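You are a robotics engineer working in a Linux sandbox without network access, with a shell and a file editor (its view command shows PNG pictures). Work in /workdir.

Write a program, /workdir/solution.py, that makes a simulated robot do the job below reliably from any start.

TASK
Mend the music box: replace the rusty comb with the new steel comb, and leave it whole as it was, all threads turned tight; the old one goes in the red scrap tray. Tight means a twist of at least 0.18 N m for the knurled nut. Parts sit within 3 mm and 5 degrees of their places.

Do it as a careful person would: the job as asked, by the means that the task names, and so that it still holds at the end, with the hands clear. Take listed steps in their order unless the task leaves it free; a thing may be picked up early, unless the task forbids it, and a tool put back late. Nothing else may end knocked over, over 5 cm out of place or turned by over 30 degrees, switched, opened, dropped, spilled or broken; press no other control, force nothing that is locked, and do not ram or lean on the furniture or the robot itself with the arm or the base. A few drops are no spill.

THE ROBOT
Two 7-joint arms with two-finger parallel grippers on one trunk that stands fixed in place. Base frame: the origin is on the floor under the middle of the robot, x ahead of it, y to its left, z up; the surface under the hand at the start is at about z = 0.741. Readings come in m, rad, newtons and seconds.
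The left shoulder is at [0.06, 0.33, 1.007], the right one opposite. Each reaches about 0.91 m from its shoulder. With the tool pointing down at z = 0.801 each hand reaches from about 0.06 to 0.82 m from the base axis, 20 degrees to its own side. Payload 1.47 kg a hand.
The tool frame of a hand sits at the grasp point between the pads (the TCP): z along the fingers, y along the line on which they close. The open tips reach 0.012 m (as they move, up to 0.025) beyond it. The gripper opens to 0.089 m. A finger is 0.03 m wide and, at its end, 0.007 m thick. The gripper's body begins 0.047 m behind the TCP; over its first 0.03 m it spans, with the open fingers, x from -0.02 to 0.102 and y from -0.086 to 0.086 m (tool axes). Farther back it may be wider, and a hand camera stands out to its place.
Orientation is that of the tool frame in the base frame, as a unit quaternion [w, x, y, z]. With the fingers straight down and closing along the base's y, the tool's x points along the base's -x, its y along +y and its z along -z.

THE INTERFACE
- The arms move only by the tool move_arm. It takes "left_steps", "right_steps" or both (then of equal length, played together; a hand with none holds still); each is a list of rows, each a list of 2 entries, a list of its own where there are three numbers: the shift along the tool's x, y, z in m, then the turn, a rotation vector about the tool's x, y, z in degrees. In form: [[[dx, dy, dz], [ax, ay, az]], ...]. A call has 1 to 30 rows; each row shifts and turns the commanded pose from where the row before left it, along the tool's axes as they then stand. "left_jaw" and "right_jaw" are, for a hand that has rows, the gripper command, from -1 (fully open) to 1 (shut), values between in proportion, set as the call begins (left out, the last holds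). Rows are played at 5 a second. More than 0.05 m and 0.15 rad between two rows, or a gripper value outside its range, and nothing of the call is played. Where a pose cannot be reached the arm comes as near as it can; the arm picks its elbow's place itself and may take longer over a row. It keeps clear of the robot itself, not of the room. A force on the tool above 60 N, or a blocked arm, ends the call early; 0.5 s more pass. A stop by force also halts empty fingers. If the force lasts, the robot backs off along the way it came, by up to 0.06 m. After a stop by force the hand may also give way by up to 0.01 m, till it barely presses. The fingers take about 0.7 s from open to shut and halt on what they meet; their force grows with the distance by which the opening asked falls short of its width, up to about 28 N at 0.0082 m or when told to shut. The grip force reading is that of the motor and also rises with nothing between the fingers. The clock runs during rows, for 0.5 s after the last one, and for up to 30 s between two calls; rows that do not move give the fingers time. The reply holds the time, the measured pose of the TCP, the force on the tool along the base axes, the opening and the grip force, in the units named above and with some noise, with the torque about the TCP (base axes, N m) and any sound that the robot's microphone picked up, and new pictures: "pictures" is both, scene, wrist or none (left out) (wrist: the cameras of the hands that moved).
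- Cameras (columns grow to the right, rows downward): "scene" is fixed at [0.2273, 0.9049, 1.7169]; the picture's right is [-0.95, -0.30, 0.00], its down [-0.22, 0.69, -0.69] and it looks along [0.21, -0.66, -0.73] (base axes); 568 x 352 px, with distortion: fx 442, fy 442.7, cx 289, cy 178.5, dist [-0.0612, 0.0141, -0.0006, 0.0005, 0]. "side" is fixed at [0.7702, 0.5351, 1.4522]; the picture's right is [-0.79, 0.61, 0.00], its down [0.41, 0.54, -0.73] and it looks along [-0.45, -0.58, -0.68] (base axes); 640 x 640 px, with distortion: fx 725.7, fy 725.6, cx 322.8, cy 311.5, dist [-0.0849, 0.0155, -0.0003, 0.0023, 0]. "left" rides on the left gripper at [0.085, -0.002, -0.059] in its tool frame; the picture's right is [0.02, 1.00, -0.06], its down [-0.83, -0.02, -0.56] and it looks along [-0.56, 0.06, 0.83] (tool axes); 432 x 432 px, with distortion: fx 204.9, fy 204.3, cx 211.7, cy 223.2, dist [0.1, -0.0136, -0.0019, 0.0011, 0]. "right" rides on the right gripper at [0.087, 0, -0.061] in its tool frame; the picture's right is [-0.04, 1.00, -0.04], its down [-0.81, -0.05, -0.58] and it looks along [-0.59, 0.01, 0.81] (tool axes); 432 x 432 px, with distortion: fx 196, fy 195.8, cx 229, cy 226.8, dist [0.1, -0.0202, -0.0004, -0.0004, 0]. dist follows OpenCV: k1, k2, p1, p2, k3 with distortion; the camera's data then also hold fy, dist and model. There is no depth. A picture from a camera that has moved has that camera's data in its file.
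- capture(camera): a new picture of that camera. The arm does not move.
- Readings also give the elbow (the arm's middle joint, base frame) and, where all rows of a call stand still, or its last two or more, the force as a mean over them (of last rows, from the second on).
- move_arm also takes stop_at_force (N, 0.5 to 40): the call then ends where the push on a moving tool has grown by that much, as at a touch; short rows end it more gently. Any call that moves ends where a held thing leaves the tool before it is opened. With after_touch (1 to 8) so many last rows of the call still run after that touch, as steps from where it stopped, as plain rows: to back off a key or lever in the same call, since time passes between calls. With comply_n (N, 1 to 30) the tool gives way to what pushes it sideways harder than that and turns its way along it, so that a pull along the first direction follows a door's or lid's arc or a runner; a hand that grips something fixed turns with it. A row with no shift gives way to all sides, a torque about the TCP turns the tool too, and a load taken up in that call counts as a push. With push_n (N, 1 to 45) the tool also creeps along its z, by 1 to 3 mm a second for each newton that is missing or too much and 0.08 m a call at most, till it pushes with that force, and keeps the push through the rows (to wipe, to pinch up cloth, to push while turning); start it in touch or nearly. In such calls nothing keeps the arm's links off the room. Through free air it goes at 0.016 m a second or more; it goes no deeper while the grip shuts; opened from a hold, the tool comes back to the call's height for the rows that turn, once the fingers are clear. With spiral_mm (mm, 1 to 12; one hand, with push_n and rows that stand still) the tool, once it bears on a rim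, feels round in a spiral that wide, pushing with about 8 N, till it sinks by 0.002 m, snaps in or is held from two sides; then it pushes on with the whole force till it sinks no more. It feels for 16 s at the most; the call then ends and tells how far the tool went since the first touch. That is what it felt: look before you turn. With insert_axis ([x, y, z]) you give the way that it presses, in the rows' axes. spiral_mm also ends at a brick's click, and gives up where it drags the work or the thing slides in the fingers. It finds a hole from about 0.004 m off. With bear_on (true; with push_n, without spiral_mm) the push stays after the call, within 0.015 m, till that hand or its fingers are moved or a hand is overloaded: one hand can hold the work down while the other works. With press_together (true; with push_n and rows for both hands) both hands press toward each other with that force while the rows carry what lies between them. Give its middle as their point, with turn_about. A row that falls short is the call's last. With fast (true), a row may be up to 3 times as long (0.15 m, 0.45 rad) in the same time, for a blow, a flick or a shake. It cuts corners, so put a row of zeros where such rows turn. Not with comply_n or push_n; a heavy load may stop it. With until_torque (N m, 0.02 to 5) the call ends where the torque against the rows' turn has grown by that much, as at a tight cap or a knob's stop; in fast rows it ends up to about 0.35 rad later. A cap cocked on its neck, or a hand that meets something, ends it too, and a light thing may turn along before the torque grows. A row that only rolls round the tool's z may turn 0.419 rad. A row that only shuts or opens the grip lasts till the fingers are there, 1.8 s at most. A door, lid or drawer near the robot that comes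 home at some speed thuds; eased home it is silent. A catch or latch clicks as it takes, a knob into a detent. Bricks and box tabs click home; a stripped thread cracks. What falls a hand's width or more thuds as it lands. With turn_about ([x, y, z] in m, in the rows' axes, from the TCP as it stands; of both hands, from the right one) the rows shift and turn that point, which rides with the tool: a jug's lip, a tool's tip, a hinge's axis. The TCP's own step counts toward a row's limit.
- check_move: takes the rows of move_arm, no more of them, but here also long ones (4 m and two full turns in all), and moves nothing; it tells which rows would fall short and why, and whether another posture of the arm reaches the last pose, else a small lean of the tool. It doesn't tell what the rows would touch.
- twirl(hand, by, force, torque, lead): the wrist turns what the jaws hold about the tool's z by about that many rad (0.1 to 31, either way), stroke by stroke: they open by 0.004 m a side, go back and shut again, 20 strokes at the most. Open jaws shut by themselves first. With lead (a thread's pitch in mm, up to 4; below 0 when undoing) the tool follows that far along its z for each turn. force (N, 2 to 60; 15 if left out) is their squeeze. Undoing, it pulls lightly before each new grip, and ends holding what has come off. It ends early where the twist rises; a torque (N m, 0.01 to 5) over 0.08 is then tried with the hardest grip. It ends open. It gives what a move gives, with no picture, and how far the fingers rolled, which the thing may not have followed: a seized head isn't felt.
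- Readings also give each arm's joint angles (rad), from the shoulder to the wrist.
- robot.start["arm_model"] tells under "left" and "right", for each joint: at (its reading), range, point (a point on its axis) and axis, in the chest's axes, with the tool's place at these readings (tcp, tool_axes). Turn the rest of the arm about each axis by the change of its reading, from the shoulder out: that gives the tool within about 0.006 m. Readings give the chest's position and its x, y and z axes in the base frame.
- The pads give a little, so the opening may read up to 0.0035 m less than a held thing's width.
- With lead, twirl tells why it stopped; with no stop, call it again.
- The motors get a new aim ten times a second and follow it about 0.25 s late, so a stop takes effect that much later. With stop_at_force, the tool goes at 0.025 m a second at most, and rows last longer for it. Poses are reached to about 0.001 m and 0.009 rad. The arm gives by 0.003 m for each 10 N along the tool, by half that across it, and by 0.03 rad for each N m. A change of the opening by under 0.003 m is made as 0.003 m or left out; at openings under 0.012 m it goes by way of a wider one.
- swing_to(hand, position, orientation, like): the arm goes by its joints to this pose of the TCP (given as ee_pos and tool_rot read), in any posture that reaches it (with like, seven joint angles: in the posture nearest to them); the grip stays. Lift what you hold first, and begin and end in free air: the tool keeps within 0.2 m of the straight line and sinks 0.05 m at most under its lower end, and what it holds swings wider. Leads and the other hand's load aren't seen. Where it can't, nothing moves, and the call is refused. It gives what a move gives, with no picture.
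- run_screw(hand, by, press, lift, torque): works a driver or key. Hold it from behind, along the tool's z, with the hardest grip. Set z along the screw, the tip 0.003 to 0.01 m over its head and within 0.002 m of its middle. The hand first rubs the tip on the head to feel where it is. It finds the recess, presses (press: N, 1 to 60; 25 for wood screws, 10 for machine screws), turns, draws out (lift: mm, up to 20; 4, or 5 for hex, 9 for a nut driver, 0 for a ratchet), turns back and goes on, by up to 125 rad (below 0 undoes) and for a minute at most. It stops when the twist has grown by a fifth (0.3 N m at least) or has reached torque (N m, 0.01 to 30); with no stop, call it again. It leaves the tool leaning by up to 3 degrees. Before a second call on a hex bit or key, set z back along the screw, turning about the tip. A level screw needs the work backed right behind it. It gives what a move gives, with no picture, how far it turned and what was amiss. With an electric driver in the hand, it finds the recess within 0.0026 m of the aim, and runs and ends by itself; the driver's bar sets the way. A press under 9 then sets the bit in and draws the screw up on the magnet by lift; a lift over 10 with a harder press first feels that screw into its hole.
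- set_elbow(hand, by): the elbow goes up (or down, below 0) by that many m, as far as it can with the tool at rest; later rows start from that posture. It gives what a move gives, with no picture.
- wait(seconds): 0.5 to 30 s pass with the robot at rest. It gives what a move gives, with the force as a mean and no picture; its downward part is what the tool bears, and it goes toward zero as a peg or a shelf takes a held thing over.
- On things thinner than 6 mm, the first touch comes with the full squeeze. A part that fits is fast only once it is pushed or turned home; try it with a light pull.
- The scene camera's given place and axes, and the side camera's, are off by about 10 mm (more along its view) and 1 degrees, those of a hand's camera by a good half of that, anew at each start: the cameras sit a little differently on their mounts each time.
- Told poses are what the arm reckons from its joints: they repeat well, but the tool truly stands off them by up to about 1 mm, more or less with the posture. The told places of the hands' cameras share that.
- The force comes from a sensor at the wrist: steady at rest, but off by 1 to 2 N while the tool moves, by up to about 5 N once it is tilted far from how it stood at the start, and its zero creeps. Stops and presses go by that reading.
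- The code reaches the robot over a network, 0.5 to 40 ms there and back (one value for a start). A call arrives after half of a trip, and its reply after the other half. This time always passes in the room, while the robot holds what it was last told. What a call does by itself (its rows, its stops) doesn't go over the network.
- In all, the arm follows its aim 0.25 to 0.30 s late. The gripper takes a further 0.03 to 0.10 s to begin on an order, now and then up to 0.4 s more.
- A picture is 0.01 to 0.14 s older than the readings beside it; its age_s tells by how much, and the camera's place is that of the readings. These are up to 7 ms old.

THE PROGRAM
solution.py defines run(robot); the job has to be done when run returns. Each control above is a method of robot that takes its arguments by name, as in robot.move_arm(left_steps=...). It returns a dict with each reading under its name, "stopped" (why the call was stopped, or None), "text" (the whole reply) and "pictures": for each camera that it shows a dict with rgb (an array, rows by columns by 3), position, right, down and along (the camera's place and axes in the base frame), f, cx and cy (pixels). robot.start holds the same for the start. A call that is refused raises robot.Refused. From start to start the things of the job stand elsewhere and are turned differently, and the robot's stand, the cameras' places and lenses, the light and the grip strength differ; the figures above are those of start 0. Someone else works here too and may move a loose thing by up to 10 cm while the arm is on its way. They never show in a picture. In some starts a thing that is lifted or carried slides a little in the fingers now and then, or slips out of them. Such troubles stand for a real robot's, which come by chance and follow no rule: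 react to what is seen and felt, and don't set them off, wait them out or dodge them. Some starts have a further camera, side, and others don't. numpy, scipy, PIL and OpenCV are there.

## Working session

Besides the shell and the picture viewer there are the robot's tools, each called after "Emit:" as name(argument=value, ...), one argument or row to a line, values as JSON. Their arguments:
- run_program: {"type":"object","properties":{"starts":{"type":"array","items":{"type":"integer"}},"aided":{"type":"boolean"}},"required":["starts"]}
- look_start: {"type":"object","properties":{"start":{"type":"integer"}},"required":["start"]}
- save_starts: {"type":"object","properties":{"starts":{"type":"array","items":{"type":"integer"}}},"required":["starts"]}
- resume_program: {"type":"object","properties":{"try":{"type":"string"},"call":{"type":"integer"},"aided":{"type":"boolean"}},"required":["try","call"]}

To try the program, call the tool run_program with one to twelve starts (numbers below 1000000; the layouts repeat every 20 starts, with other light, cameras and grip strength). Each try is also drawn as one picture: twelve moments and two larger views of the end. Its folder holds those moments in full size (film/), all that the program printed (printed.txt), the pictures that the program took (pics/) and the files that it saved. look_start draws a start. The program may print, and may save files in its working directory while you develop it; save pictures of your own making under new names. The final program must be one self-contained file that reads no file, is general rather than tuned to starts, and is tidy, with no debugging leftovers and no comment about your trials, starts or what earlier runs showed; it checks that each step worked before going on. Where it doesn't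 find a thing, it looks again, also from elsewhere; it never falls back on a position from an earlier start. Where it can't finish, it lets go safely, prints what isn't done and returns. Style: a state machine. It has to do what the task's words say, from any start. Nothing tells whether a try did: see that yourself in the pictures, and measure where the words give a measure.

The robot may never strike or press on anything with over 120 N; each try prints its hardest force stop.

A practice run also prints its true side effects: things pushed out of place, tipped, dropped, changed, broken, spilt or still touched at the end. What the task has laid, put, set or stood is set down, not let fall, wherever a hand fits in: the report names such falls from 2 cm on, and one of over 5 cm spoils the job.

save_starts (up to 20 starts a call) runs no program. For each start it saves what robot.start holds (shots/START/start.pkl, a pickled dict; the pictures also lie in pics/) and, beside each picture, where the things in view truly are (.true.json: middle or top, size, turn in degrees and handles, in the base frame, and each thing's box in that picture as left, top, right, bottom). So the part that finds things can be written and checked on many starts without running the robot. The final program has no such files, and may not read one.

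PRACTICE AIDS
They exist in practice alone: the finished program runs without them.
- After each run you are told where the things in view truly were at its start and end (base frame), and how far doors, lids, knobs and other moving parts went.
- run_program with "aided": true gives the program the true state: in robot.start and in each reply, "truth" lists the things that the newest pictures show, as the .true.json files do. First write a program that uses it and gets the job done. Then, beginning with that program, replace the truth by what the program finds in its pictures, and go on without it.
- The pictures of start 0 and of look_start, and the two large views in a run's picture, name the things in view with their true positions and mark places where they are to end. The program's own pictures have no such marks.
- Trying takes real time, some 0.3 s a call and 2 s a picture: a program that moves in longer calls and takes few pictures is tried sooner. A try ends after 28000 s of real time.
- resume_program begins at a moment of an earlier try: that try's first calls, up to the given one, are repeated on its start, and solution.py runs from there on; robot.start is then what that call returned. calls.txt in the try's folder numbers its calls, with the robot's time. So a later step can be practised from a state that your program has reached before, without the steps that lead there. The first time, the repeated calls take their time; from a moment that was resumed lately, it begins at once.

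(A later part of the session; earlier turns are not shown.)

```bash
cd /workdir && cat src/a_geom.py && cat src/b_vision2.py
```

```text
"""Mends the music box: nuts, clamp bar and rusty comb off, steel comb, bar and nuts on.

The hand cameras find the things and are calibrated on the box itself. Every part goes
through the same states (locate, grasp, carry, place, verify), and a part that is lost or
has been moved is searched for and taken up again.
"""
import re
from contextlib import suppress
from itertools import product

import cv2
import numpy as np
from scipy import fft
from scipy.ndimage import maximum_filter1d
from scipy.optimize import least_squares
from scipy.spatial.transform import Rotation

UP = np.array([0.0, 0.0, 1.0])
TABLE_GUESS = 0.741


# ---------------------------------------------------------------- geometry

def turn(vector):
    return cv2.Rodrigues(np.asarray(vector, float))[0]


def wrap(angle):
    return (angle + np.pi) % (2 * np.pi) - np.pi


def heading(angle):
    return np.array([np.cos(angle), np.sin(angle), 0.0])


def norm(vectors):
    return np.linalg.norm(vectors, axis=-1)


def unit(vectors):
    return vectors / (norm(vectors)[..., None] + 1e-12)


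class Pose:
    """A place and an orientation; calling it maps points from its frame to the outer one."""

    def __init__(self, p=(0.0, 0.0, 0.0), R=np.eye(3)):
        self.p, self.R = np.array(p, float), R

    @classmethod
    def level(cls, p, yaw):
        return cls(p, turn(UP * yaw))

    def __call__(self, points):
        return np.asarray(points) @ self.R.T + self.p

    def __matmul__(self, inner):
        return Pose(self(inner.p), self.R @ inner.R)

    def inside(self, points):
        return (np.asarray(points) - self.p) @ self.R

    def inverse(self):
        return Pose(-self.p @ self.R, self.R.T)

    def shifted(self, by):
        return Pose(self.p + by, self.R)

    def nudged(self, step):
        """Shifted by step[:3] and turned by step[3:], both in the outer frame."""
        return Pose(self.p + step[:3], turn(step[3:6]) @ self.R)

    def near(self, other, distance, angle):
        return norm(self.p - other.p) < distance and abs(wrap(self.yaw - other.yaw)) < angle

    @property
    def yaw(self):
        return np.arctan2(-self.R[0, 1], self.R[1, 1])

    @property
    def tilt(self):
        return np.arccos(np.clip(self.R[2, 2], -1, 1))


def blocks(*spans):
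    """Boxes given as (x0, x1, y0, y1, z0, z1), as an array of low and high corners."""
    return np.array(spans, float).reshape(-1, 3, 2).transpose(0, 2, 1)


def corners(solid):
    return np.array([list(product(*block.T)) for block in solid])


def skin(solid, spacing=0.006):
    """Points on the top and bottom faces of the blocks."""
    points = []
    for low, high in solid:
        counts = np.ceil((high - low)[:2] / spacing).astype(int) + 1
        spans = [np.linspace(low[k], high[k], counts[k]) for k in (0, 1)] + [[low[2], high[2]]]
        points.append(np.stack(np.meshgrid(*spans), -1).reshape(-1, 3))
    return np.concatenate(points)


def gap(pose, solid, points):
    """The distance of each point from the blocks of a solid."""
    local = pose.inside(points)[..., None, :]
    return norm(np.maximum(np.maximum(solid[:, 0] - local, local - solid[:, 1]), 0)).min(-1)


def grown(solid, by):
    return solid + [[-by], [by]]


def first_hit(eye, rays, pose, solid):
    """How far rays from the eye go, in their own lengths, till they meet the solid."""
    start, rays = pose.inside(eye), rays @ pose.R
    rays = np.where(np.abs(rays) < 1e-9, 1e-9, rays)
    hit = np.full(rays.shape[:-1], np.inf)
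    for low, high in solid:
        a, b = (low - start) / rays, (high - start) / rays
        enter, leave = np.minimum(a, b).max(-1), np.maximum(a, b).min(-1)
        hit = np.where((enter < leave) & (leave > 0), np.minimum(hit, enter), hit)
    return hit


# ---------------------------------------------------------------- shapes
# Metres, for a box of nominal size; box and parts share one scale, measured at the start.
# The box's frame is on the table midway between the studs, x toward the cylinder.
# A part's frame is at the middle of its underside (the comb's: of its spine), y along it.

STUD_Y, STUD_TIP, PLATE_TOP, BOX_MIDDLE = 0.034, 0.087, 0.0333, 0.031
COMB_SEAT, BAR_SEAT, NUT_SEAT, NUT_TOP = 0.053, 0.065, 0.074, 0.090
PLATE = (-0.0278, 0.0888, -0.113, 0.113)
BOX_SOLID = blocks((-0.044, 0.106, -0.13, 0.13, 0, 0.021),
                   (-0.035, 0.097, -0.121, 0.121, 0.01, PLATE_TOP),
                   (-0.011, 0.011, -0.053, 0.053, 0.025, 0.053),
                   (0.043, 0.083, -0.08, 0.113, PLATE_TOP, 0.068),
                   (0.051, 0.075, -0.08, 0.113, 0.06, 0.077),
                   (0.05, 0.075, -0.116, -0.08, PLATE_TOP, 0.087),
                   (-0.003, 0.003, STUD_Y - 0.003, STUD_Y + 0.003, 0.053, STUD_TIP),
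                   (-0.003, 0.003, -STUD_Y - 0.003, -STUD_Y + 0.003, 0.053, STUD_TIP))
TRAY_RIM, TRAY_FLOOR = 0.021, 0.004
FINGER_TIP = 0.0247


def finger_tip(opening):
    return np.interp(opening, [0.03, 0.045, 0.067, 0.089], [FINGER_TIP, 0.0232, 0.0195, 0.012])


def hand_solid(opening):
    """Fingers, links, knuckles, palm, wrist and camera, in the tool frame."""
    half, tip = opening / 2, finger_tip(opening)
    sides = [(-0.015, 0.015, half, half + 0.008, tip - 0.02, tip),
             (-0.016, 0.016, half, half + 0.014, tip - 0.04, tip - 0.02),
             (-0.018, 0.018, half, half + 0.026, tip - 0.06, tip - 0.04),
             (-0.02, 0.02, half, half + 0.042, -0.1, tip - 0.06)]
    mirrored = [(x0, x1, -y1, -y0, z0, z1) for x0, x1, y0, y1, z0, z1 in sides]
    return blocks(*sides, *mirrored, (-0.02, 0.02, -0.05, 0.05, -0.08, -0.047),
                  (-0.045, 0.045, -0.058, 0.058, -0.3, -0.077),
                  (0.062, 0.108, -0.025, 0.025, -0.11, -0.046))


def rectangle(x0, x1, y0, y1, z, spacing=0.004):
    """An outline: rows of a point and its outward normal."""
    rows = []
    for a, b in (((x0, y0), (x1, y0)), ((x1, y0), (x1, y1)), ((x1, y1), (x0, y1)), ((x0, y1), (x0, y0))):
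        a, b = np.array([*a, z]), np.array([*b, z])
        count = int(norm(b - a) / spacing)
        normal = np.cross(unit(b - a), UP)
        rows += [np.r_[a + (b - a) * (k + 0.5) / count, normal] for k in range(count)]
    return np.array(rows)


def circle(x, y, z, radius, count):
    normals = np.array([heading(2 * np.pi * k / count) for k in range(count)])
    return np.hstack([[x, y, z] + radius * normals, normals])


def scaled(outline, scale):
    return np.hstack([outline[:, :3] * scale, outline[:, 3:]])


# ---------------------------------------------------------------- finding a part in any pose

def steps(span, spacing=0.008):
    count = int(np.ceil(norm(span) / spacing))
    return (np.arange(count)[:, None] + 0.5) / count * span


class Body:
    """The surface of prisms with holes, for telling how it shows from any side.

    facets holds a point and a normal as long as its area; ridges a point, a direction
    and the normals of the two faces that meet there. The points count from the middle.
    """

    def __init__(self, prisms, holes, bore):
        self.facets, self.ridges = [], []
        for number, (ring, axis) in enumerate(prisms):
            self.add_prism(ring, axis, ends=(1,) if number else (0, 1))
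        for x, y, top in holes:
            for z, outward in ((0, -UP), (top, UP)):
                self.ridges += [(row[:3], np.cross(UP, row[3:]), outward, outward) for row in circle(x, y, z, bore, 10)]
        self.facets, self.ridges = np.float32(self.facets), np.float32(self.ridges)
        self.middle = (self.ridges[:, 0].min(0) + self.ridges[:, 0].max(0)) / 2
        self.facets[:, 0] -= self.middle
        self.ridges[:, 0] -= self.middle

    def add_prism(self, ring, axis, ends):
        sides = np.roll(ring, -1, 0) - ring
        normals, along, hub = unit(np.cross(sides, axis)), unit(axis), ring.mean(0)
        for start, side, normal, last in zip(ring, sides, normals, np.roll(normals, 1, 0)):
            points = (start + steps(side)[:, None] + steps(axis)).reshape(-1, 3)
            self.facets += [(point, normal * norm(side) * norm(axis) / len(points)) for point in points]
            self.ridges += [(point, along, normal, last) for point in start + steps(axis)]
            area = np.cross(start - hub, side) @ along / 2
            for end in ends:
                outward = along if end else -along
                self.ridges += [(point, unit(side), normal, outward) for point in start + end * axis + steps(side)]
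                self.facets += [(end * axis + hub + share * (start + side / 2 - hub), outward * area / 2)
                                for share in (0.5, 0.87)]


def laid_flat(turns):
    """The nearest orientations in which one of a thing's axes is upright."""
    up = turns[..., 2, :]
    axis = np.sign(up) * (np.abs(up) == np.abs(up).max(-1, keepdims=True))
    swing = np.cross(axis, up)
    return turns @ Rotation.from_rotvec(unit(swing) * np.arcsin(norm(swing))[..., None]).as_matrix()


def toned(rgb):
    return np.sqrt(cv2.GaussianBlur(np.float32(rgb), (0, 0), 0.8) + 10)


def unlikeness(now, before):
    """Up to 1 where two toned pictures differ, and below 0 where they don't."""
    differs = norm(np.maximum(np.maximum(cv2.erode(before, None) - now, now - cv2.dilate(before, None)), 0))
    return np.clip(4 * differs / np.maximum(cv2.dilate(differs, disc(6)), 1.2) - 2, -0.7, 1)


class Change:
    """Where a view differs from an earlier one from its place, or else from the bench's bare top.

    Its maps are those of an ideal pinhole camera. The standing solids hide what is behind them.
    """

    FOCAL = 220

    def __init__(self, view, level, standing, earlier=None, bench=None):
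        self.camera = camera = view.camera()
        rays = level_grid(UP, 1.0, 1 / self.FOCAL) @ camera.R.T
        self.points = points = camera.p + rays * (level - camera.p[2]) / np.minimum(rays[..., 2:], -0.01)
        self.depth = np.where(view.frames(view.project(points)), np.float32(np.inf), 0)
        self.depth[[0, -1]] = self.depth[:, [0, -1]] = 0
        for pose, solid in [(view.tool, grown(view.fingers, 0.004)), *standing]:
            self.depth[:] = np.minimum(self.depth, first_hit(camera.p, rays, pose, solid) + 0.008)
        now = view.sample(view.project(points))
        self.edges = edge_field(now, None, thinning=2).astype(np.complex64)
        if earlier:
            now, before = toned(now), toned(earlier.sample(earlier.project(points)))
            self.evidence = unlikeness(now, before * np.median(now / before))
        else:
            top = (self.depth == np.inf) & ~bench.at(bench.beyond, points)
            bare = np.where(top[..., None], now, np.median(now[top | ~top.any()], 0))
            now, bare = toned(now), toned(cv2.medianBlur(np.uint8(bare), 151))
            self.evidence = top * unlikeness(now, bare * np.clip(norm(now) / norm(bare), 0.8, 1.12)[..., None])

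    def ignore(self, pose, solid):
        """Takes away the evidence where a solid shows."""
        eye = self.camera.p
        self.evidence[first_hit(eye, self.points - eye, pose, grown(solid, 0.0035)) < np.inf] = 0

    def look_up(self, x, y, z):
        """The cells of the maps for points in the camera's frame, and whether these are in sight."""
        gain = self.FOCAL / np.maximum(z, 1e-3)
        row, column = (np.clip(k * gain + self.FOCAL + 0.5, 0, 2 * self.FOCAL).astype(int) for k in (x, y))
        cells = row * len(self.depth) + column
        return cells, (z > 0) & (z < self.depth.take(cells))

    def scores(self, body, places, turns):
        """For many poses of a body: how far its silhouette has changed, and how well its ridges show."""
        eyes = np.einsum("nij,ni->nj", turns, self.camera.p - places).astype(np.float32)
        places = np.float32(self.camera.inside(places).T[..., None])
        turns = np.float32((self.camera.R.T @ turns).transpose(1, 0, 2))

        def facing(rows, k):
            return eyes @ rows[:, k].T - (rows[:, 0] * rows[:, k]).sum(1)

        cells, seen = self.look_up(*(turns @ body.facets[:, 0].T + places))
        area = (np.maximum(facing(body.facets, 1), 0) * seen * self.evidence.take(cells)).sum(1) / norm(eyes)
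        (x, y, z), (dx, dy, dz) = turns @ body.ridges[:, 0].T + places, turns @ body.ridges[:, 1].T
        cells, seen = self.look_up(x, y, z)
        seen &= np.maximum(facing(body.ridges, 2), facing(body.ridges, 3)) > 0
        dz /= np.maximum(z, 1e-3)
        dx, dy, edges = dx - dz * x, dy - dz * y, self.edges.take(cells)
        agreement = ((dy * dy - dx * dx) * edges.real - 2 * dx * dy * edges.imag) / (dx * dx + dy * dy + 0.05)
        return 4 * area / norm(body.facets[:, 1]).sum(), 1.5 * ((agreement - 0.08) * seen).mean(1)


class Hunt:
    """The pose of a body that best explains the changes, bred from random poses round the seeds
    and from the hinted poses.

    sunk tells which points lie inside other things. cover and edges say how well the
    body's silhouette and its ridges are borne out.
    """

    FLIPS = Rotation.from_euler("ZY", [(z, y) for z in (0, 180) for y in range(0, 360, 45)], degrees=True).as_matrix()

    def __init__(self, body, changes, seeds, hints, sunk):
        self.body, self.changes, self.sunk = body, changes, sunk
        self.random = np.random.default_rng(0)
        places = self.random.choice(seeds, 5000) + self.random.normal(0, 0.003, (5000, 3))
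        turns = Rotation.from_euler("ZXY", self.random.uniform(-1, 1, (5000, 3)) * [np.pi, 0.6, np.pi]).as_matrix()
        for number, hint in enumerate(hints):
            places[number], turns[number] = hint(body.middle), hint.R
        best = np.argsort(-self.rate(places, turns)[0])[:200]
        places, turns, _ = self.breed(places[best], turns[best], 0.015, 0.001)
        for _ in range(2):
            flipped = np.tile(turns[0] @ self.FLIPS, (2, 1, 1))
            flipped = np.r_[flipped, Rotation.random(32, self.random).as_matrix()]
            places = np.tile(places[0], (len(flipped), 1))
            flat = self.breed(places, laid_flat(flipped), 0.006, 0.0004, level=True)
            places, turns, scores = self.breed(places, flipped, 0.006, 0.0004)
            if flat[2][0] > scores[0] - 0.15:
                places, turns, _ = flat
        self.pose = Pose(places[0] - turns[0] @ body.middle, turns[0])
        _, (self.cover,), (self.edges,) = self.rate(places[:1], turns[:1])

    def rate(self, places, turns):
        cover, edges = np.mean([change.scores(self.body, places, turns) for change in self.changes], 0)
        points = self.body.ridges[::7, 0] @ turns.transpose(0, 2, 1) + places[:, None]
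        return cover + 6 * edges - 5 * self.sunk(points).mean(1), cover, edges

    def breed(self, places, turns, widest, finest, level=False, litter=20):
        """Improves poses by ever smaller random moves and drops the worst; gives the best first."""
        points = self.body.ridges[:, 0]
        lever = np.sqrt(((points ** 2).sum(1)[:, None] - points ** 2).max(0))
        for spread in np.geomspace(widest, finest, 24):
            family = np.arange(len(places)) * litter
            places, turns = np.repeat(places, litter, 0), np.repeat(turns, litter, 0)
            moves = self.random.normal(0, spread, (2, *places.shape))
            shifts, swings = moves * self.random.integers(2, size=moves.shape)
            shifts[family] = swings[family] = 0
            places = places + np.einsum("nij,nj->ni", turns, shifts)
            turns = turns @ Rotation.from_rotvec(swings / lever * (turns[:, 2] if level else 1)).as_matrix()
            scores = self.rate(places, turns)[0]
            best = family + scores.reshape(-1, litter).argmax(1)
            best = best[np.argsort(-scores[best])[:max(int(0.9 * len(best)), 4)]]
            places, turns, scores = places[best], turns[best], scores[best]
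        return places, turns, scores


def changed_places(changes, centre, half, sunk):
    """The points in space at which most views have changed."""
    points = (level_grid(centre, half, 0.005)[:, :, None] + np.arange(0.005, 0.12, 0.01)[:, None] * UP).reshape(-1, 3)
    votes = 0
    for change in changes:
        cells, seen = change.look_up(*change.camera.inside(points).T)
        votes = votes + seen * cv2.blur(change.evidence, (5, 5)).take(cells)
    votes = np.where(sunk(points), -np.inf, votes)
    return points[votes >= votes.max() - 0.4 * abs(votes.max())]
```

```bash
cd /workdir && cat src/b_vision.py
```

```text
# ---------------------------------------------------------------- vision

PLAIN_MOUNT = np.array([0, 0, 0, 0, 0, 0, 0.005])


def goldness(rgb):
    return np.sqrt(np.maximum(rgb[..., 1] - 0.5 * rgb[..., 2], 0) + 20) / 4


def yellowness(rgb):
    return np.log((rgb[..., 1] + 12) / (rgb[..., 2] + 12))


def redness(rgb):
    return np.sqrt(np.maximum(rgb[..., 0] - 1.4 * rgb[..., 1], 0) + 10) / 4


def greyness(rgb):
    return np.log((rgb[..., 2] + 12) / (rgb[..., 0] + 12))


def tint(rgb):
    """Colours as points that light and shade move but little."""
    red, green, blue = np.moveaxis(np.log(cv2.medianBlur(np.uint8(rgb), 3) + 12.0), -1, 0)
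    return np.dstack([red - green, 0.6 * (green - blue), 0.2 * green])


class View:
    """A picture of a hand camera.

    mount corrects the camera's told data (shift, turn, focal length); its views share it.
    """

    def __init__(self, picture, mount, tool, opening):
        self.image = picture["rgb"].astype(np.float32)
        self.size = self.image.shape[1::-1]
        self.focal = np.array([picture["f"], picture.get("fy", picture["f"])])
        self.centre = np.array([picture["cx"], picture["cy"]])
        self.dist = picture.get("dist", np.zeros(5))
        left, _, right = np.linalg.svd(np.array([picture[k] for k in ("right", "down", "along")]).T)
        self.told = Pose(picture["position"], left @ right)
        self.mount, self.tool = mount, tool
        self.fingers = hand_solid(opening)[:-1]
        self.fields = {}

    def camera(self, mount=None):
        mount = self.mount if mount is None else mount
        return self.told @ Pose(mount[:3], turn(mount[3:6]))

    def project(self, points, mount=None):
        mount = self.mount if mount is None else mount
        local = self.camera(mount).inside(points)
        x, y = (local[..., k] / np.maximum(local[..., 2], 1e-3) for k in (0, 1))
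        k1, k2, p1, p2, k3 = self.dist
        r2 = np.minimum(x * x + y * y, 3.0)
        radial = 1 + r2 * (k1 + r2 * (k2 + r2 * k3))
        bent = [x * radial + 2 * p1 * x * y + p2 * (r2 + 2 * x * x),
                y * radial + 2 * p2 * x * y + p1 * (r2 + 2 * y * y)]
        return np.stack(bent, -1) * self.focal * (1 + mount[6]) + self.centre

    def sample(self, pixels):
        pixels = pixels.astype(np.float32)
        return cv2.remap(self.image, pixels[..., 0], pixels[..., 1], cv2.INTER_LINEAR,
                         borderMode=cv2.BORDER_REPLICATE)

    def frames(self, pixels):
        return ((pixels > 4) & (pixels < np.array(self.size) - 5)).all(-1)

    def sees(self, points, solids=()):
        seen, eye = self.frames(self.project(points)), self.camera().p
        for pose, solid in [(self.tool, self.fingers), *solids]:
            seen &= first_hit(eye, points - eye, pose, solid) > 1 - 0.002 / norm(points - eye)
        return seen

    def edges(self, channel):
        if channel not in self.fields:
            self.fields[channel] = edge_field(self.image, channel)
        return self.fields[channel]

    def flatten(self, grid, solids=()):
        """The picture laid on a grid of points, and where on it the picture is valid."""
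        coarse = self.sees(grid[::3, ::3], solids).astype(np.uint8)
        coarse = cv2.erode(coarse, np.ones((3, 3), np.uint8))
        valid = np.repeat(np.repeat(coarse, 3, 0), 3, 1)[:grid.shape[0], :grid.shape[1]]
        return self.sample(self.project(grid)), valid > 0


def disc(size):
    return cv2.getStructuringElement(cv2.MORPH_ELLIPSE, (size + 1, size + 1))


def level_grid(centre, half, cell):
    x, y = (np.arange(-round(h / cell), round(h / cell) + 1) * cell for h in np.broadcast_to(half, 2))
    return centre + np.stack(np.meshgrid(x, y, [0.0], indexing="ij"), -1)[:, :, 0]


def edge_field(rgb, channel, thinning=0):
    """Edges as complex numbers of at most unit length.

    With a channel they point the way in which it falls. Without one any change of colour
    counts, and the angle is doubled so that the sense of the change doesn't matter; these
    fade beside a stronger edge within thinning pixels.
    """
    layers = channel(rgb)[..., None] if channel else np.log(rgb + 20)
    layers = np.atleast_3d(cv2.GaussianBlur(layers, (0, 0), 0.9))
    slope = np.gradient(layers, axis=0) + 1j * np.gradient(layers, axis=1)
    if channel:
        return -slope[..., 0] / (np.abs(slope[..., 0]) + 0.04)
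    return (slope ** 2).sum(-1) / (cv2.dilate((np.abs(slope) ** 2).sum(-1), disc(2 * thinning)) + 0.03 ** 2)


def search(views, outlines, grid, yaws, channel=None, solids=(), allowed=True):
    """Slides level outlines over a grid; gives the best score there is for each cell,
    with the yaw and the outline's number that reached it."""
    cell = grid[1, 0, 0] - grid[0, 0, 0]
    field, cover = 0, 0
    for view in views:
        rgb, valid = view.flatten(grid, solids)
        weight = valid / norm(grid - view.camera().p) ** 4
        field, cover = field + edge_field(rgb, channel) * weight, cover + weight
    field = field / (cover + 1e-9)
    margin = int(max(norm(outline[:, :2]).max() for outline in outlines) / cell) + 2
    shape = [fft.next_fast_len(n + margin) for n in field.shape]
    spectrum = fft.fft2(field.astype(np.complex64), shape)
    best = np.full(field.shape + (3,), -1.0)
    for number, outline in enumerate(outlines):
        for yaw in yaws:
            spin = np.exp(1j * yaw)
            places = (outline[:, 0] + 1j * outline[:, 1]) * spin / cell
            normals = ((outline[:, 3] + 1j * outline[:, 4]) * spin) ** (1 if channel else 2)
            stamp = np.zeros(shape, np.complex64)
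            np.add.at(stamp, (np.rint(places.real).astype(int), np.rint(places.imag).astype(int)), normals)
            score = fft.ifft2(spectrum * fft.fft2(stamp).conj()).real / len(outline)
            score = score[:field.shape[0], :field.shape[1]]
            better = (score > best[..., 0]) & allowed
            best[better, 0], best[better, 1:] = score[better], (yaw, number)
    return best


def peaks(best, grid, count, apart):
    """The highest scores of a search, as (score, pose, outline number)."""
    scores, found = best[..., 0].copy(), []
    for _ in range(count):
        at = np.unravel_index(scores.argmax(), scores.shape)
        found.append((scores[at], Pose.level(grid[at], best[at][1]), int(best[at][2])))
        scores[norm(grid - grid[at]) < apart] = -1
    return found


def across_edges(view, pose, outline):
    """An outline's pixels, its outward normals in the picture, and pixels per metre along them."""
    points, outward = pose(outline[:, :3]), outline[:, 3:] @ pose.R.T
    pixels = view.project(points)
    along = unit(view.project(points + 0.001 * np.cross(pose.R[:, 2], outward)) - pixels)
    across = along[:, ::-1] * [1, -1]
    gain = ((view.project(points + 0.001 * outward) - pixels) * across).sum(-1) * 1000
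    return pixels, across * np.where(gain < 0, -1, 1)[:, None], np.abs(gain)


def find_edges(view, pose, outline, reach, channel):
    """Looks across an outline, up to reach metres, for the picture's edges.

    Gives the outline's points that have one, its pixels and the picture's normals there.
    """
    if not len(outline):
        return np.zeros((0, 3)), np.zeros((0, 2)), np.zeros((0, 2))
    pixels, across, gain = across_edges(view, pose, outline)
    span = np.maximum(gain * reach, 1.5)
    steps = np.arange(-np.ceil(span.max()) - 3, np.ceil(span.max()) + 3.1, 0.5)
    line = pixels[:, None] + steps[:, None] * across[:, None]
    rgb = sum(view.sample(line + k * across[:, None, ::-1] * [1, -1]) for k in (-1, 0, 1)) / 3
    if channel:
        slope = -np.gradient(cv2.GaussianBlur(channel(rgb), (7, 1), 1.2), axis=1)
    else:
        slope = norm(np.gradient(cv2.GaussianBlur(np.sqrt(rgb + 10) / 5, (7, 1), 1.2), axis=1))
    crest = (slope >= np.roll(slope, 1, 1)) & (slope > np.roll(slope, -1, 1))
    liking = crest * slope * np.maximum(1 - 0.6 * (steps / span[:, None]) ** 2, 0)
    rows, at = np.arange(len(outline)), liking[:, 1:-1].argmax(1) + 1
    before, top, after = (slope[rows, at + k] for k in (-1, 0, 1))
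    offset = steps[at] + 0.25 * np.clip((after - before) / (2 * top - before - after + 1e-9), -1, 1)
    found = liking[rows, at] > 0.012
    return outline[found, :3], (pixels + offset[:, None] * across)[found], across[found]


def find_hole(view, pose, radius, reach):
    """The pixel of the round hole nearest to the pose, in its plane, and how clear it is."""
    cell = radius / 8
    local = level_grid(np.zeros(3), reach + 3 * radius, cell)
    rgb = view.sample(view.project(pose(local)))
    distance = norm(local) / radius
    middle = len(local) // 2
    near = distance[middle - 20:middle + 21, middle - 20:middle + 21]
    ring, disc = (np.float32(k / k.sum()) for k in ((near > 1.4) & (near < 2.2), near < 0.8))
    log = np.log(rgb + 12)
    face = cv2.filter2D(log, -1, ring)
    grain = np.maximum(cv2.filter2D(log * log, -1, ring) - face ** 2, 0).sum(-1)
    contrast = (cv2.filter2D(log * log, -1, disc) - 2 * cv2.filter2D(log, -1, disc) * face + face ** 2).sum(-1)
    clarity = np.sqrt(np.maximum(contrast, 0)) / (np.sqrt(grain) + 0.05) * (norm(local) <= reach)
    centre = local[np.unravel_index(clarity.argmax(), clarity.shape)]
    for _ in range(4):
        offset = (local - centre) / radius
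        distance = norm(offset)
        basis = np.dstack([np.ones_like(distance), offset[..., :2]])
        ring = (distance > 1.4) & (distance < 2.2)
        change = norm(rgb - basis @ np.linalg.lstsq(basis[ring], rgb[ring], rcond=None)[0])
        weight = np.clip(2 * change / (np.median(change[distance < 0.9]) + 1e-6) - 0.5, 0, 1)
        weight = weight * np.clip((1.45 - distance) / 0.2, 0, 1) + 1e-9
        centre = (local * weight[..., None]).sum((0, 1)) / weight.sum()
    return view.project(pose(centre)), clarity.max()


class Shape:
    """How a thing looks from above: its outline, its round holes and the channel it shows in."""

    def __init__(self, outline, holes=(), bore=0.0, channel=None, edge_weight=0.8):
        self.outline, self.holes = outline, np.array(holes, float).reshape(-1, 3)
        self.bore, self.channel, self.edge_weight = bore, channel, edge_weight


class Sighting:
    """The edges and holes of a shape that one view shows near a pose."""

    def __init__(self, view, shape, pose, reach, solids=()):
        self.view, self.shape = view, shape
        self.outline = shape.outline[view.sees(pose(shape.outline[:, :3]), solids)]
        self.points, self.pixels, self.across = find_edges(view, pose, self.outline, reach, shape.channel)
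        self.which = np.flatnonzero(view.sees(pose(shape.holes), solids))
        found = [find_hole(view, Pose(pose(shape.holes[k]), pose.R), shape.bore, reach) for k in self.which]
        self.hole_pixels = np.array([pixel for pixel, _ in found]).reshape(-1, 2)
        self.clarity = np.array([clarity for _, clarity in found])

    def hole_errors(self, pose, mount=None, holes=None):
        holes = self.shape.holes if holes is None else holes
        return self.view.project(pose(holes[self.which]), mount) - self.hole_pixels

    def errors(self, pose, mount=None, stretch=1.0, holes=None):
        """Weighted pixel errors, flattened for outliers."""
        edges = ((self.view.project(pose(self.points * stretch), mount) - self.pixels) * self.across).sum(-1)
        weights = np.minimum(self.clarity / 3, 1)[:, None] * 5
        return np.r_[soften(edges, 0.6) * self.shape.edge_weight,
                     (soften(self.hole_errors(pose, mount, holes), 0.7) * weights).ravel()]

    def edge_scores(self, pose):
        pixels, across, _ = across_edges(self.view, pose, self.outline)
        normals = (across[:, 1] + 1j * across[:, 0]) ** (1 if self.shape.channel else 2)
        columns, rows = np.rint(np.clip(pixels, 0, np.array(self.view.size) - 1)).astype(int).T
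        return (self.view.edges(self.shape.channel)[rows, columns] * normals.conj()).real

    def hole_scores(self, pose):
        return np.clip(self.clarity / 2 - 0.5, 0, 1) * np.clip(2.5 - norm(self.hole_errors(pose)), 0, 1)


def soften(errors, width):
    return np.sign(errors) * width * np.sqrt(np.log1p((errors / width) ** 2))


class Fit:
    """A shape's pose fitted to views.

    slack is how far the pose may be off, in its six freedoms; zero holds a freedom still.
    edges and holes, each from 0 to 1, say how well the pictures bear the pose out.
    """

    def __init__(self, views, shape, pose, slack, reaches, solids=()):
        slack = np.array(slack, float)
        free = np.diag(slack)[:, slack > 0]
        start, step = pose, np.zeros(free.shape[1])

        def residuals(x):
            at = start.nudged(free @ x)
            return np.concatenate([sighting.errors(at) for sighting in sightings] + [x])

        for reach in reaches:
            sightings = [Sighting(view, shape, pose, reach, solids) for view in views]
            step = least_squares(residuals, step, max_nfev=15, x_scale=0.2).x
            pose = start.nudged(free @ step)
        edges = np.concatenate([sighting.edge_scores(pose) for sighting in sightings])
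        holes = np.concatenate([sighting.hole_scores(pose) for sighting in sightings])
        self.pose = pose
        self.edges = edges.sum() / max(len(edges), 0.3 * len(shape.outline))
        self.holes = holes.sum() / max(len(holes), len(shape.holes), 1)


def plate_shape(scale, with_nuts=False):
    bores = [(0, y, NUT_TOP) for y in (STUD_Y, -STUD_Y)] if with_nuts else []
    return Shape(scaled(rectangle(*PLATE, PLATE_TOP), scale), np.array(bores) * scale, 0.003 * scale, goldness)


def box_cover(box, scale):
    """What stands on the plate and may hide its edges."""
    stack = blocks((-0.013, 0.042, -0.055, 0.055, COMB_SEAT, NUT_SEAT))
    return [(box, np.concatenate([grown(BOX_SOLID[2:], 0.002), stack]) * scale)]


def calibrate(views, box, scale, first, with_mount, load):
    """Fits the box's pose, and with_mount the camera's mount, to views from all round.

    The first time the nuts are still on: their bores count too, and the box's height and
    scale are fitted. The mount changes in place. Gives the box's pose and scale, and how
    well the edges (in the worst view) and the bores agree.
    """
    mount = views[0].mount
    slack = np.r_[np.array([0.005, 0.005, 0.01, 0.01, 0.01, 0.01, 0.005]) * with_mount,
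                  0.02, 0.02, 0.02 * first, 0.1, 0.05 * first, 0.0015, 0.0015]
    start = np.r_[PLAIN_MOUNT if with_mount else mount, box.p, box.yaw, scale, 0.0007, 0.0007]
    plate, x = plate_shape(1.0, first), np.zeros(len(slack))

    def unpack(x):
        values = start + slack * x
        bores = plate.holes * values[11] + values[12:12 + len(plate.holes), None] * UP
        return values[:7], Pose.level(values[7:10], values[10]), values[11], bores

    def residuals(x):
        new_mount, new_box, new_scale, bores = unpack(x)
        errors = [sighting.errors(new_box, new_mount, new_scale / scale, bores) for sighting in sightings]
        return np.concatenate(errors + [x])

    for reach in (0.012, 0.006, 0.004, 0.002, 0.0015):
        mount[:], box, scale, bores = unpack(x)
        shape = Shape(scaled(plate.outline, scale), bores if reach < 0.005 else (), 0.003 * scale, goldness)
        sightings = [Sighting(view, shape, box, reach, box_cover(box, scale) + load(view)) for view in views]
        x = least_squares(residuals, x, max_nfev=20, x_scale=0.2).x
    mount[:], box, scale, bores = unpack(x)
    edges = min(np.r_[sighting.edge_scores(box), 0].mean() for sighting in sightings)
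    holes = np.concatenate([sighting.hole_scores(box) for sighting in sightings] + [[0]]).mean()
    return box, scale, edges, holes
```

```bash
cd /workdir && cat devwrap.py drop_route.py dev_solution.py lv.py sm2.py pv.py t29.py insp.py
```

```text
"""dev only: runs prog.Job with logging; keeps prints tiny."""
import sys,pickle,builtins,traceback,copy,os,json
sys.path.insert(0,'/workdir')
import numpy as np
np.set_printoptions(precision=4,suppress=True,linewidth=200)
import importlib.util
def load_prog(path):
    spec=importlib.util.spec_from_file_location('prog',path); m=importlib.util.module_from_spec(spec); sys.modules['prog']=m; spec.loader.exec_module(m); return m
def load_all(path):
    out=None
    with open(path,'rb') as f:
        while True:
            try: x=pickle.load(f)
            except (EOFError,pickle.UnpicklingError): return out
            out=x if out is None else out+x if isinstance(x,list) else out|x
def keep(name,x):
    with open(name,'ab') as f: pickle.dump(x,f)
LOG=[None]; N=[0]; TRUTH={}; SHORT=[]
def KEY(p): return {'clamp bar':'brass clamp bar','left nut':'knurled nut','right nut':'knurled nut'}.get(p.name,p.name)
def log(*a):
    LOG[0].write(' '.join(str(x) for x in a)+'\n'); LOG[0].flush()
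class Spy:
    def __init__(s,r): s.r=r; s.start=r.start; s.Refused=r.Refused; s.t=0
    def __getattr__(s,k):
        f=getattr(s.r,k)
        def g(**kw):
            N[0]+=1
            r=f(**kw); s.t=r.get('t',s.t)
            side=kw.get('hand') or ('left' if 'left_steps' in kw else 'right')
            if 'truth' in r:
                for t in r['truth']: TRUTH.setdefault(t['name'],[])
                for n in {t['name'] for t in r['truth']}: TRUTH[n]=[t for t in r['truth'] if t['name']==n]
            if side+'_ee_pos' in r:
                o={a:b for a,b in kw.items() if not a.endswith('steps')}
                extra=[l for l in r['text'].split('\n') if not l.startswith(('left_','right_','chest','t:','stopped','truth','left joints','right joints'))]
                log('   #%d %.1f %s %s n%d'%(N[0],s.t,k[:5],side[0],len(kw.get(side+'_steps',[]))),o,'p',r[side+'_ee_pos'],'F',r.get(side+'_mean force',r[side+'_contact_force']),'T',r[side+'_ft_torque'],'w',r[side+'_grip_width'],'j',np.round(r[side+'_joint angles'],1)[[0,1,2,6]],r['stopped'] or '',extra or '')
            return r
        return g
def state_of(job):
    j=copy.copy(job); d=dict(j.__dict__); robots=[a.robot for a in job.arms]; replies=[a.reply for a in job.arms]
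    for a in job.arms: a.robot=None; a.reply={k:v for k,v in a.reply.items() if k not in('pictures',)}
    try: return pickle.dumps(d)
    finally:
        for a,r,q in zip(job.arms,robots,replies): a.robot=r; a.reply=q
def main(robot,path='/workdir/prog.py',patch=None,resume=None):
    import shutil; shutil.copy(path,'prog_used.py')
    P=load_prog('prog_used.py'); LOG[0]=open('log.txt','w'); spy=Spy(robot)
    def say(*a):
        log('SAY',*a); SHORT.append(' '.join(map(str,a)))
    P.print=say
    look=P.Arm.look
    def look2(a):
        v=look(a); v.call=N[0]
        keep('views.pkl',[dict(call=N[0],hand=a.side,pic=a.reply['pictures'][a.side],p=v.tool.p,R=v.tool.R,w=a.opening,mount=a.mount.copy(),truth=a.reply.get('truth'),state=STATE[0],held=job.held.name if job.held else None)])
        log('      view',N[0],'aim',a.aim,'err',((a.measured()-a.aim)*1e3).round(1),'twist model %.2f true %.2f'%(a.twist(a.aim),a.read('joint angles')[6]+np.pi))
        return v
    P.Arm.look=look2
    init=P.Fit.__init__
    def init2(f,views,shape,pose,slack,*a,**k):
        init(f,views,shape,pose,slack,*a,**k)
        if STATE[0]!='search_table' or f.edges>0.5: log('      fit',[getattr(v,'call',0) for v in views],'n%d h%d'%(len(shape.outline),len(shape.holes)),f.pose.p,'yaw %.1f tilt %.1f'%(np.degrees(f.pose.yaw),np.degrees(f.pose.tilt)),'d',((f.pose.p-pose.p)*1e3).round(1),'e %.2f h %.2f'%(f.edges,f.holes))
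    P.Fit.__init__=init2
    cal=P.calibrate
    def cal2(views,*a):
        r=cal(views,*a); log('      calib',r[0].p,'%.2f s %.4f'%(np.degrees(r[0].yaw),r[1]),'e %.2f h %.2f'%r[2:4],views[0].mount); return r
    P.calibrate=cal2
    touch=P.Workshop.touch
    def touch2(*a):
        r=touch(*a); log('NOTE rise %.1f'%(r*1e3)); return r
    P.Workshop.touch=touch2
    grope=P.Job.grope
    def grope2(j,*a):
        n=N[0]; r=grope(j,*a); log('NOTE grope',r,(N[0]-n)//2); return r
    P.Job.grope=grope2
    hunt=P.Hunt.__init__
    def hunt2(h,body,changes,*a):
        hunt(h,body,changes,*a); m=h.pose(body.middle); T=min(TRUTH.get(KEY(job.part),[]),key=lambda t:P.norm(t['centre']-m),default=None)
        log('NOTE hunt%d'%len(changes),(job.box.inside(m)*1e3).round().astype(int),'t%.0f c%.2f e%.2f'%(np.degrees(h.pose.tilt),h.cover,h.edges),T and 'off %.0f t%s'%(1e3*P.norm(T['centre']-m),T['tilt']))
    P.Hunt.__init__=hunt2
    P.View.__getstate__=lambda v: dict(v.__dict__,image=v.image.astype(np.uint8),fields={})
    P.View.__setstate__=lambda v,d: v.__dict__.update(d,image=d['image'].astype(np.float32))
    STATE=['']; SAVES={}
    job=P.Job(spy); state='survey'
    if resume:
        N[0]=resume[1]; sv=load_all('/workdir/runs/'+resume[0]+'/saves.pkl'); k=max(c for c in sv if c<=N[0]); state,blob=sv[k]
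        job.__dict__.update(pickle.loads(blob))
        for a in job.arms:
            a.robot=spy
            if k!=N[0]: a.reply=robot.start; a.aim=a.measured()
    if patch: state=patch(P,job,log) or state
    for name in P.STATES if hasattr(P,'STATES') else 'survey calibrate begin_step prepare search_box search_table found push hand_over locate grasp unscrew lift carry set_aside scrap put_on tighten recover finish give_up check_seat'.split():
        if hasattr(P.Job,name):
            def wrap(name,f):
                def g(self):
                    STATE[0]=name; tr=''
                    if self.steps:
                        key={'clamp bar':'brass clamp bar','left nut':'knurled nut','right nut':'knurled nut'}.get(self.part.name,self.part.name)
                        tr=[(t.get('centre'),t.get('yaw'),t.get('tilt')) for t in TRUTH.get(key,[])]
                    if name in('hand_over','push'): log('NOTE',name)
                    log('STATE',name,'call',N[0],'t',spy.t,tr,'grip',None if self.grip is None else (self.grip.p*1e3).round(1))
                    if name in('begin_step','put_on','recover','search_box','search_table','found','tighten','carry','hand_over','locate'):
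                        ov=self.__dict__.pop('overview',None); keep('saves.pkl',{N[0]:(name,state_of(self))})
                        if ov: self.overview=ov
                    return f(self)
                return g
            setattr(P.Job,name,wrap(name,getattr(P.Job,name)))
    try: job.run(state)
    except Exception: log(traceback.format_exc()); SHORT.append(traceback.format_exc()[-400:])
    print('|'.join(s[:70] for s in SHORT if not s.endswith(('aside','onto the studs','into the tray')) or ':' in s)[-60:])
import sys; sys.path.insert(0,'/workdir')
import devwrap, numpy as np
SEED=0; STEPS=range(8)
def patch(P,job,log):
    rng=np.random.default_rng(SEED+int(abs(job.arms[0].aim[:3].sum())*1e5)); done=set(); orig=P.Job.low_route
    def low_route(self,goal):
        route=orig(self,goal); k=8-len(self.steps)
        if k in done or k not in STEPS: return route
        done.add(k); part,arm=self.part,self.arm
        path=self.way(route); n=int(rng.uniform(0,1)*len(path))+1
        if path[0,2]>arm.aim[2]+0.004: arm.follow(path[:1],step=0.012)
        arm.glide(list(path[:n]),0.012)
        log('NOTE drop',part.name,(self.box.inside(self.held_pose.p)*1e3).round())
        arm.pause(8,opening=part.width+0.006)
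        if abs(arm.opening-self.choice.width)<.0046: arm.pause(2,opening=part.width+0.01)
        raise P.Setback('D')
    P.Job.low_route=low_route
def run(robot): devwrap.main(robot,patch=patch)
import sys; sys.path.insert(0,'/workdir')
import devwrap
def run(robot): devwrap.main(robot)
"""lv.py rundir from to : compact log by call range;  lv.py rundir : SAY/STATE only"""
import sys,re,glob
d=glob.glob('/workdir/runs/'+sys.argv[1].replace(':','_start'))[0]
L=open(d+'/log.txt').read().split('\n'); n=0
def short(l):
    l=re.sub(r'\[?"(left|right) joints allow[^"]*"\]?','',l)
    l=re.sub(r'stopped in row (\d+) \(\w+ hand\): the force on the tool changed.*',r'TOUCH\1',l)
    l=re.sub(r'(\d\.\d{4})\d+',r'\1',l)
    for a,b in (("{'pictures': 'wrist'}",'pic'),("'",""),('move_ ',''),('stop_at_force','saf'),('left_',''),('right_',''),(' {}',''),(',',''),('hand: left ',''),('hand: right ',''),('fingers rolled','rolled')): l=l.replace(a,b)
    l=re.sub(r'(?<![\d])0\.(?=\d)','.',l); l=re.sub(r' +',' ',l).replace('[ ','[').replace(' ]',']')
    return l[:230]
for l in L:
    m=re.match(r'\s+#(\d+)',l)
    if m: n=int(m.group(1))
    if len(sys.argv)==2:
        if l.startswith(('SAY','Trace','  File','NOTE')) or 'Error' in l: print(n,l[4:130])
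    elif int(sys.argv[2])<=n<=int(sys.argv[3]):
        if l.strip().startswith('view') and 'v' not in sys.argv[4:]: continue
        if 'T' not in sys.argv[4:]: l=re.sub(r' T \[[^\]]*\]','',l)
        print(short(l))
"""summary from the last drop on (or all with 'all'), hunt1 dropped, first N events"""
import sys,subprocess,re
n=int(sys.argv[2]) if len(sys.argv)>2 else 22
for l in subprocess.run(['python3','sm.py',sys.argv[1]],capture_output=True,text=True).stdout.splitlines():
    head,rest=re.match(r'== (\S+) ?(.*)',l).groups(); ev=[e.replace('has to be gripped afresh','regrip') for e in rest.split('|') if ' hunt1 ' not in e and ' hunt6 ' not in e or 'all6' in sys.argv and ' hunt6 ' in e]
    k=[i for i,e in enumerate(ev) if ' drop ' in e or 'left tool' in e]
    odd=[e for e in ev[:k[-1] if k else 0] if not re.search(r'hunt| drop |hand_over$|regrip|rise|push$',e)]
    print('==',head[4:],'drops',len(k),'earlier:','|'.join(odd)[:500],'\n   LAST:','|'.join(ev[k[-1] if k else 0:][:n]),'..',ev[-1])
"""pv.py scale run:start@call[-k] ... : nearest views at or before the call"""
from vw import *
import vw
ims=[]
for a in sys.argv[2:]:
    run,c=a.split('@'); n,k=(c.split('-')+['0'])[:2]
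    R=recs(run); C=sorted(x for x in R if x<=int(n))[-1-int(k)]
    im=R[C]['pic']['rgb'].copy(); cv2.putText(im,'%s %d'%(run,C),(2,14),0,.5,(255,255,255),1); ims.append(im)
    if len(vw._c)>1: vw._c.clear()
rgbm(ims,'v/a.png',4,float(sys.argv[1]))
from insp import *
import time,vw
def one(a):
    run,save=a
    j=job_of(dict(run=run,save=save)); part=j.part; t=time.time()
    plan=j.choose_grip(part.pose); o='%s %s t%.0f '%(run,part.name,np.degrees(part.pose.tilt))
    if not plan:
        try: o+='push '+str(np.round(j.push_plan(),3))
        except GiveUp as e: o+=str(e)
    else:
        arm,g,op=plan; aim=arm.aim_at(part.pose@g.pose); o+='%s slant %.0f cost %.2f lean %.0f'%(arm.side,180-np.degrees(g.pose.tilt),g.cost,np.degrees(norm(aim[4:])))
        j.arm,j.held,j.grip=arm,part,g.pose; arm.aim=aim; q=Rotation.from_matrix(tool_pose(aim).R).as_quat()
        arm.reply[arm.side+'_ee_pos']=aim[:3]; arm.reply[arm.side+'_tool_rot']=q[[3,0,1,2]]
        if g.upright:
            p=j.parking_pose(); o+=' from %s park %s tilt %.0f aim %s'%(part.pose.p.round(2),p.p.round(3),np.degrees(p.tilt),arm.aim_at(p@g.pose).round(2))
    print(o,'%.1fs'%(time.time()-t))
for a in (('026:120',88),('026:124',176),('026:122',222),('026:130',856)): one(a)
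c=collect('026:133')[0]; j=job_of(c); close,_=views_of(c); part=j.part
pose=j.box@Pose(np.array([16,-67,46])/1e3-part.body.middle)
for v in close:
    pts=pose(skin(part.solid*[.7,.7,1],.003)); print(np.median(v.sample(v.project(pts)[None])[0],0)+12,part.looks_right(v,pose))
"""collect the inspect() situations of logged runs -> insp.pkl"""
from vw import *
import re
View.__setstate__=lambda v,d: v.__dict__.update(d,image=d['image'].astype(np.float32))
def collect(run):
    d='runs/'+run.replace(':','_start'); n=0; out=[]; st=None
    for l in open(d+'/log.txt'):
        m=re.match(r'\s+#(\d+)',l)
        if m: n=int(m[1])
        m=re.match(r'STATE (\w+) call (\d+)',l)
        if m: st=(m[1],int(m[2]))
        m=re.match(r'\s+calib \[([^\]]*)\] (\S+) s',l)
        if m: box=(np.array(m[1].split(),float),np.radians(float(m[2])))
        m=re.match(r'NOTE hunt(\d+) (.*)',l)
        if m:
            if st[0]=='search_box' and m[1]=='6': trip=n
            elif m[1]!='1': out.append(dict(run=run,save=st[1],trip=trip if m[1]=='12' else None,call=n,box=box,old=m[2]))
    return out
def job_of(c):
    sv=load_all('runs/'+c['run'].replace(':','_start')+'/saves.pkl')
    j=Job.__new__(Job); j.__dict__.update(pickle.loads(sv[c['save']][1])); del sv
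    s=j.scale
    for p,q in zip(j.parts,[make_nut('left nut',s,STUD_Y),make_nut('right nut',s,-STUD_Y),make_bar(s),make_comb('rusty comb','rust',s),make_comb('steel comb','steel',s)]): p.body,p.grips=q.body,q.grips
    if 'box' in c: j.place_box(Pose.level(*c['box']))
    return j
def views_of(c):
    R=recs(c['run']); last=lambda n,k:[mk(R[x]) for x in sorted(x for x in R if x<=n)[-k:]]
    return last(c['call'],3), last(c['trip'],6) if c['trip'] else []
if __name__=='__main__':
    C=sum([collect('023:%d'%s) for s in (1,2,3,8,13,17)],[]); pickle.dump(C,open('insp.pkl','wb'))
    print(len(C)); print('; '.join('%d %s@%d %s'%(k,c['run'][4:],c['call'],re.sub(r' +',' ',c['old']).replace('0.','.')) for k,c in enumerate(C)))
```

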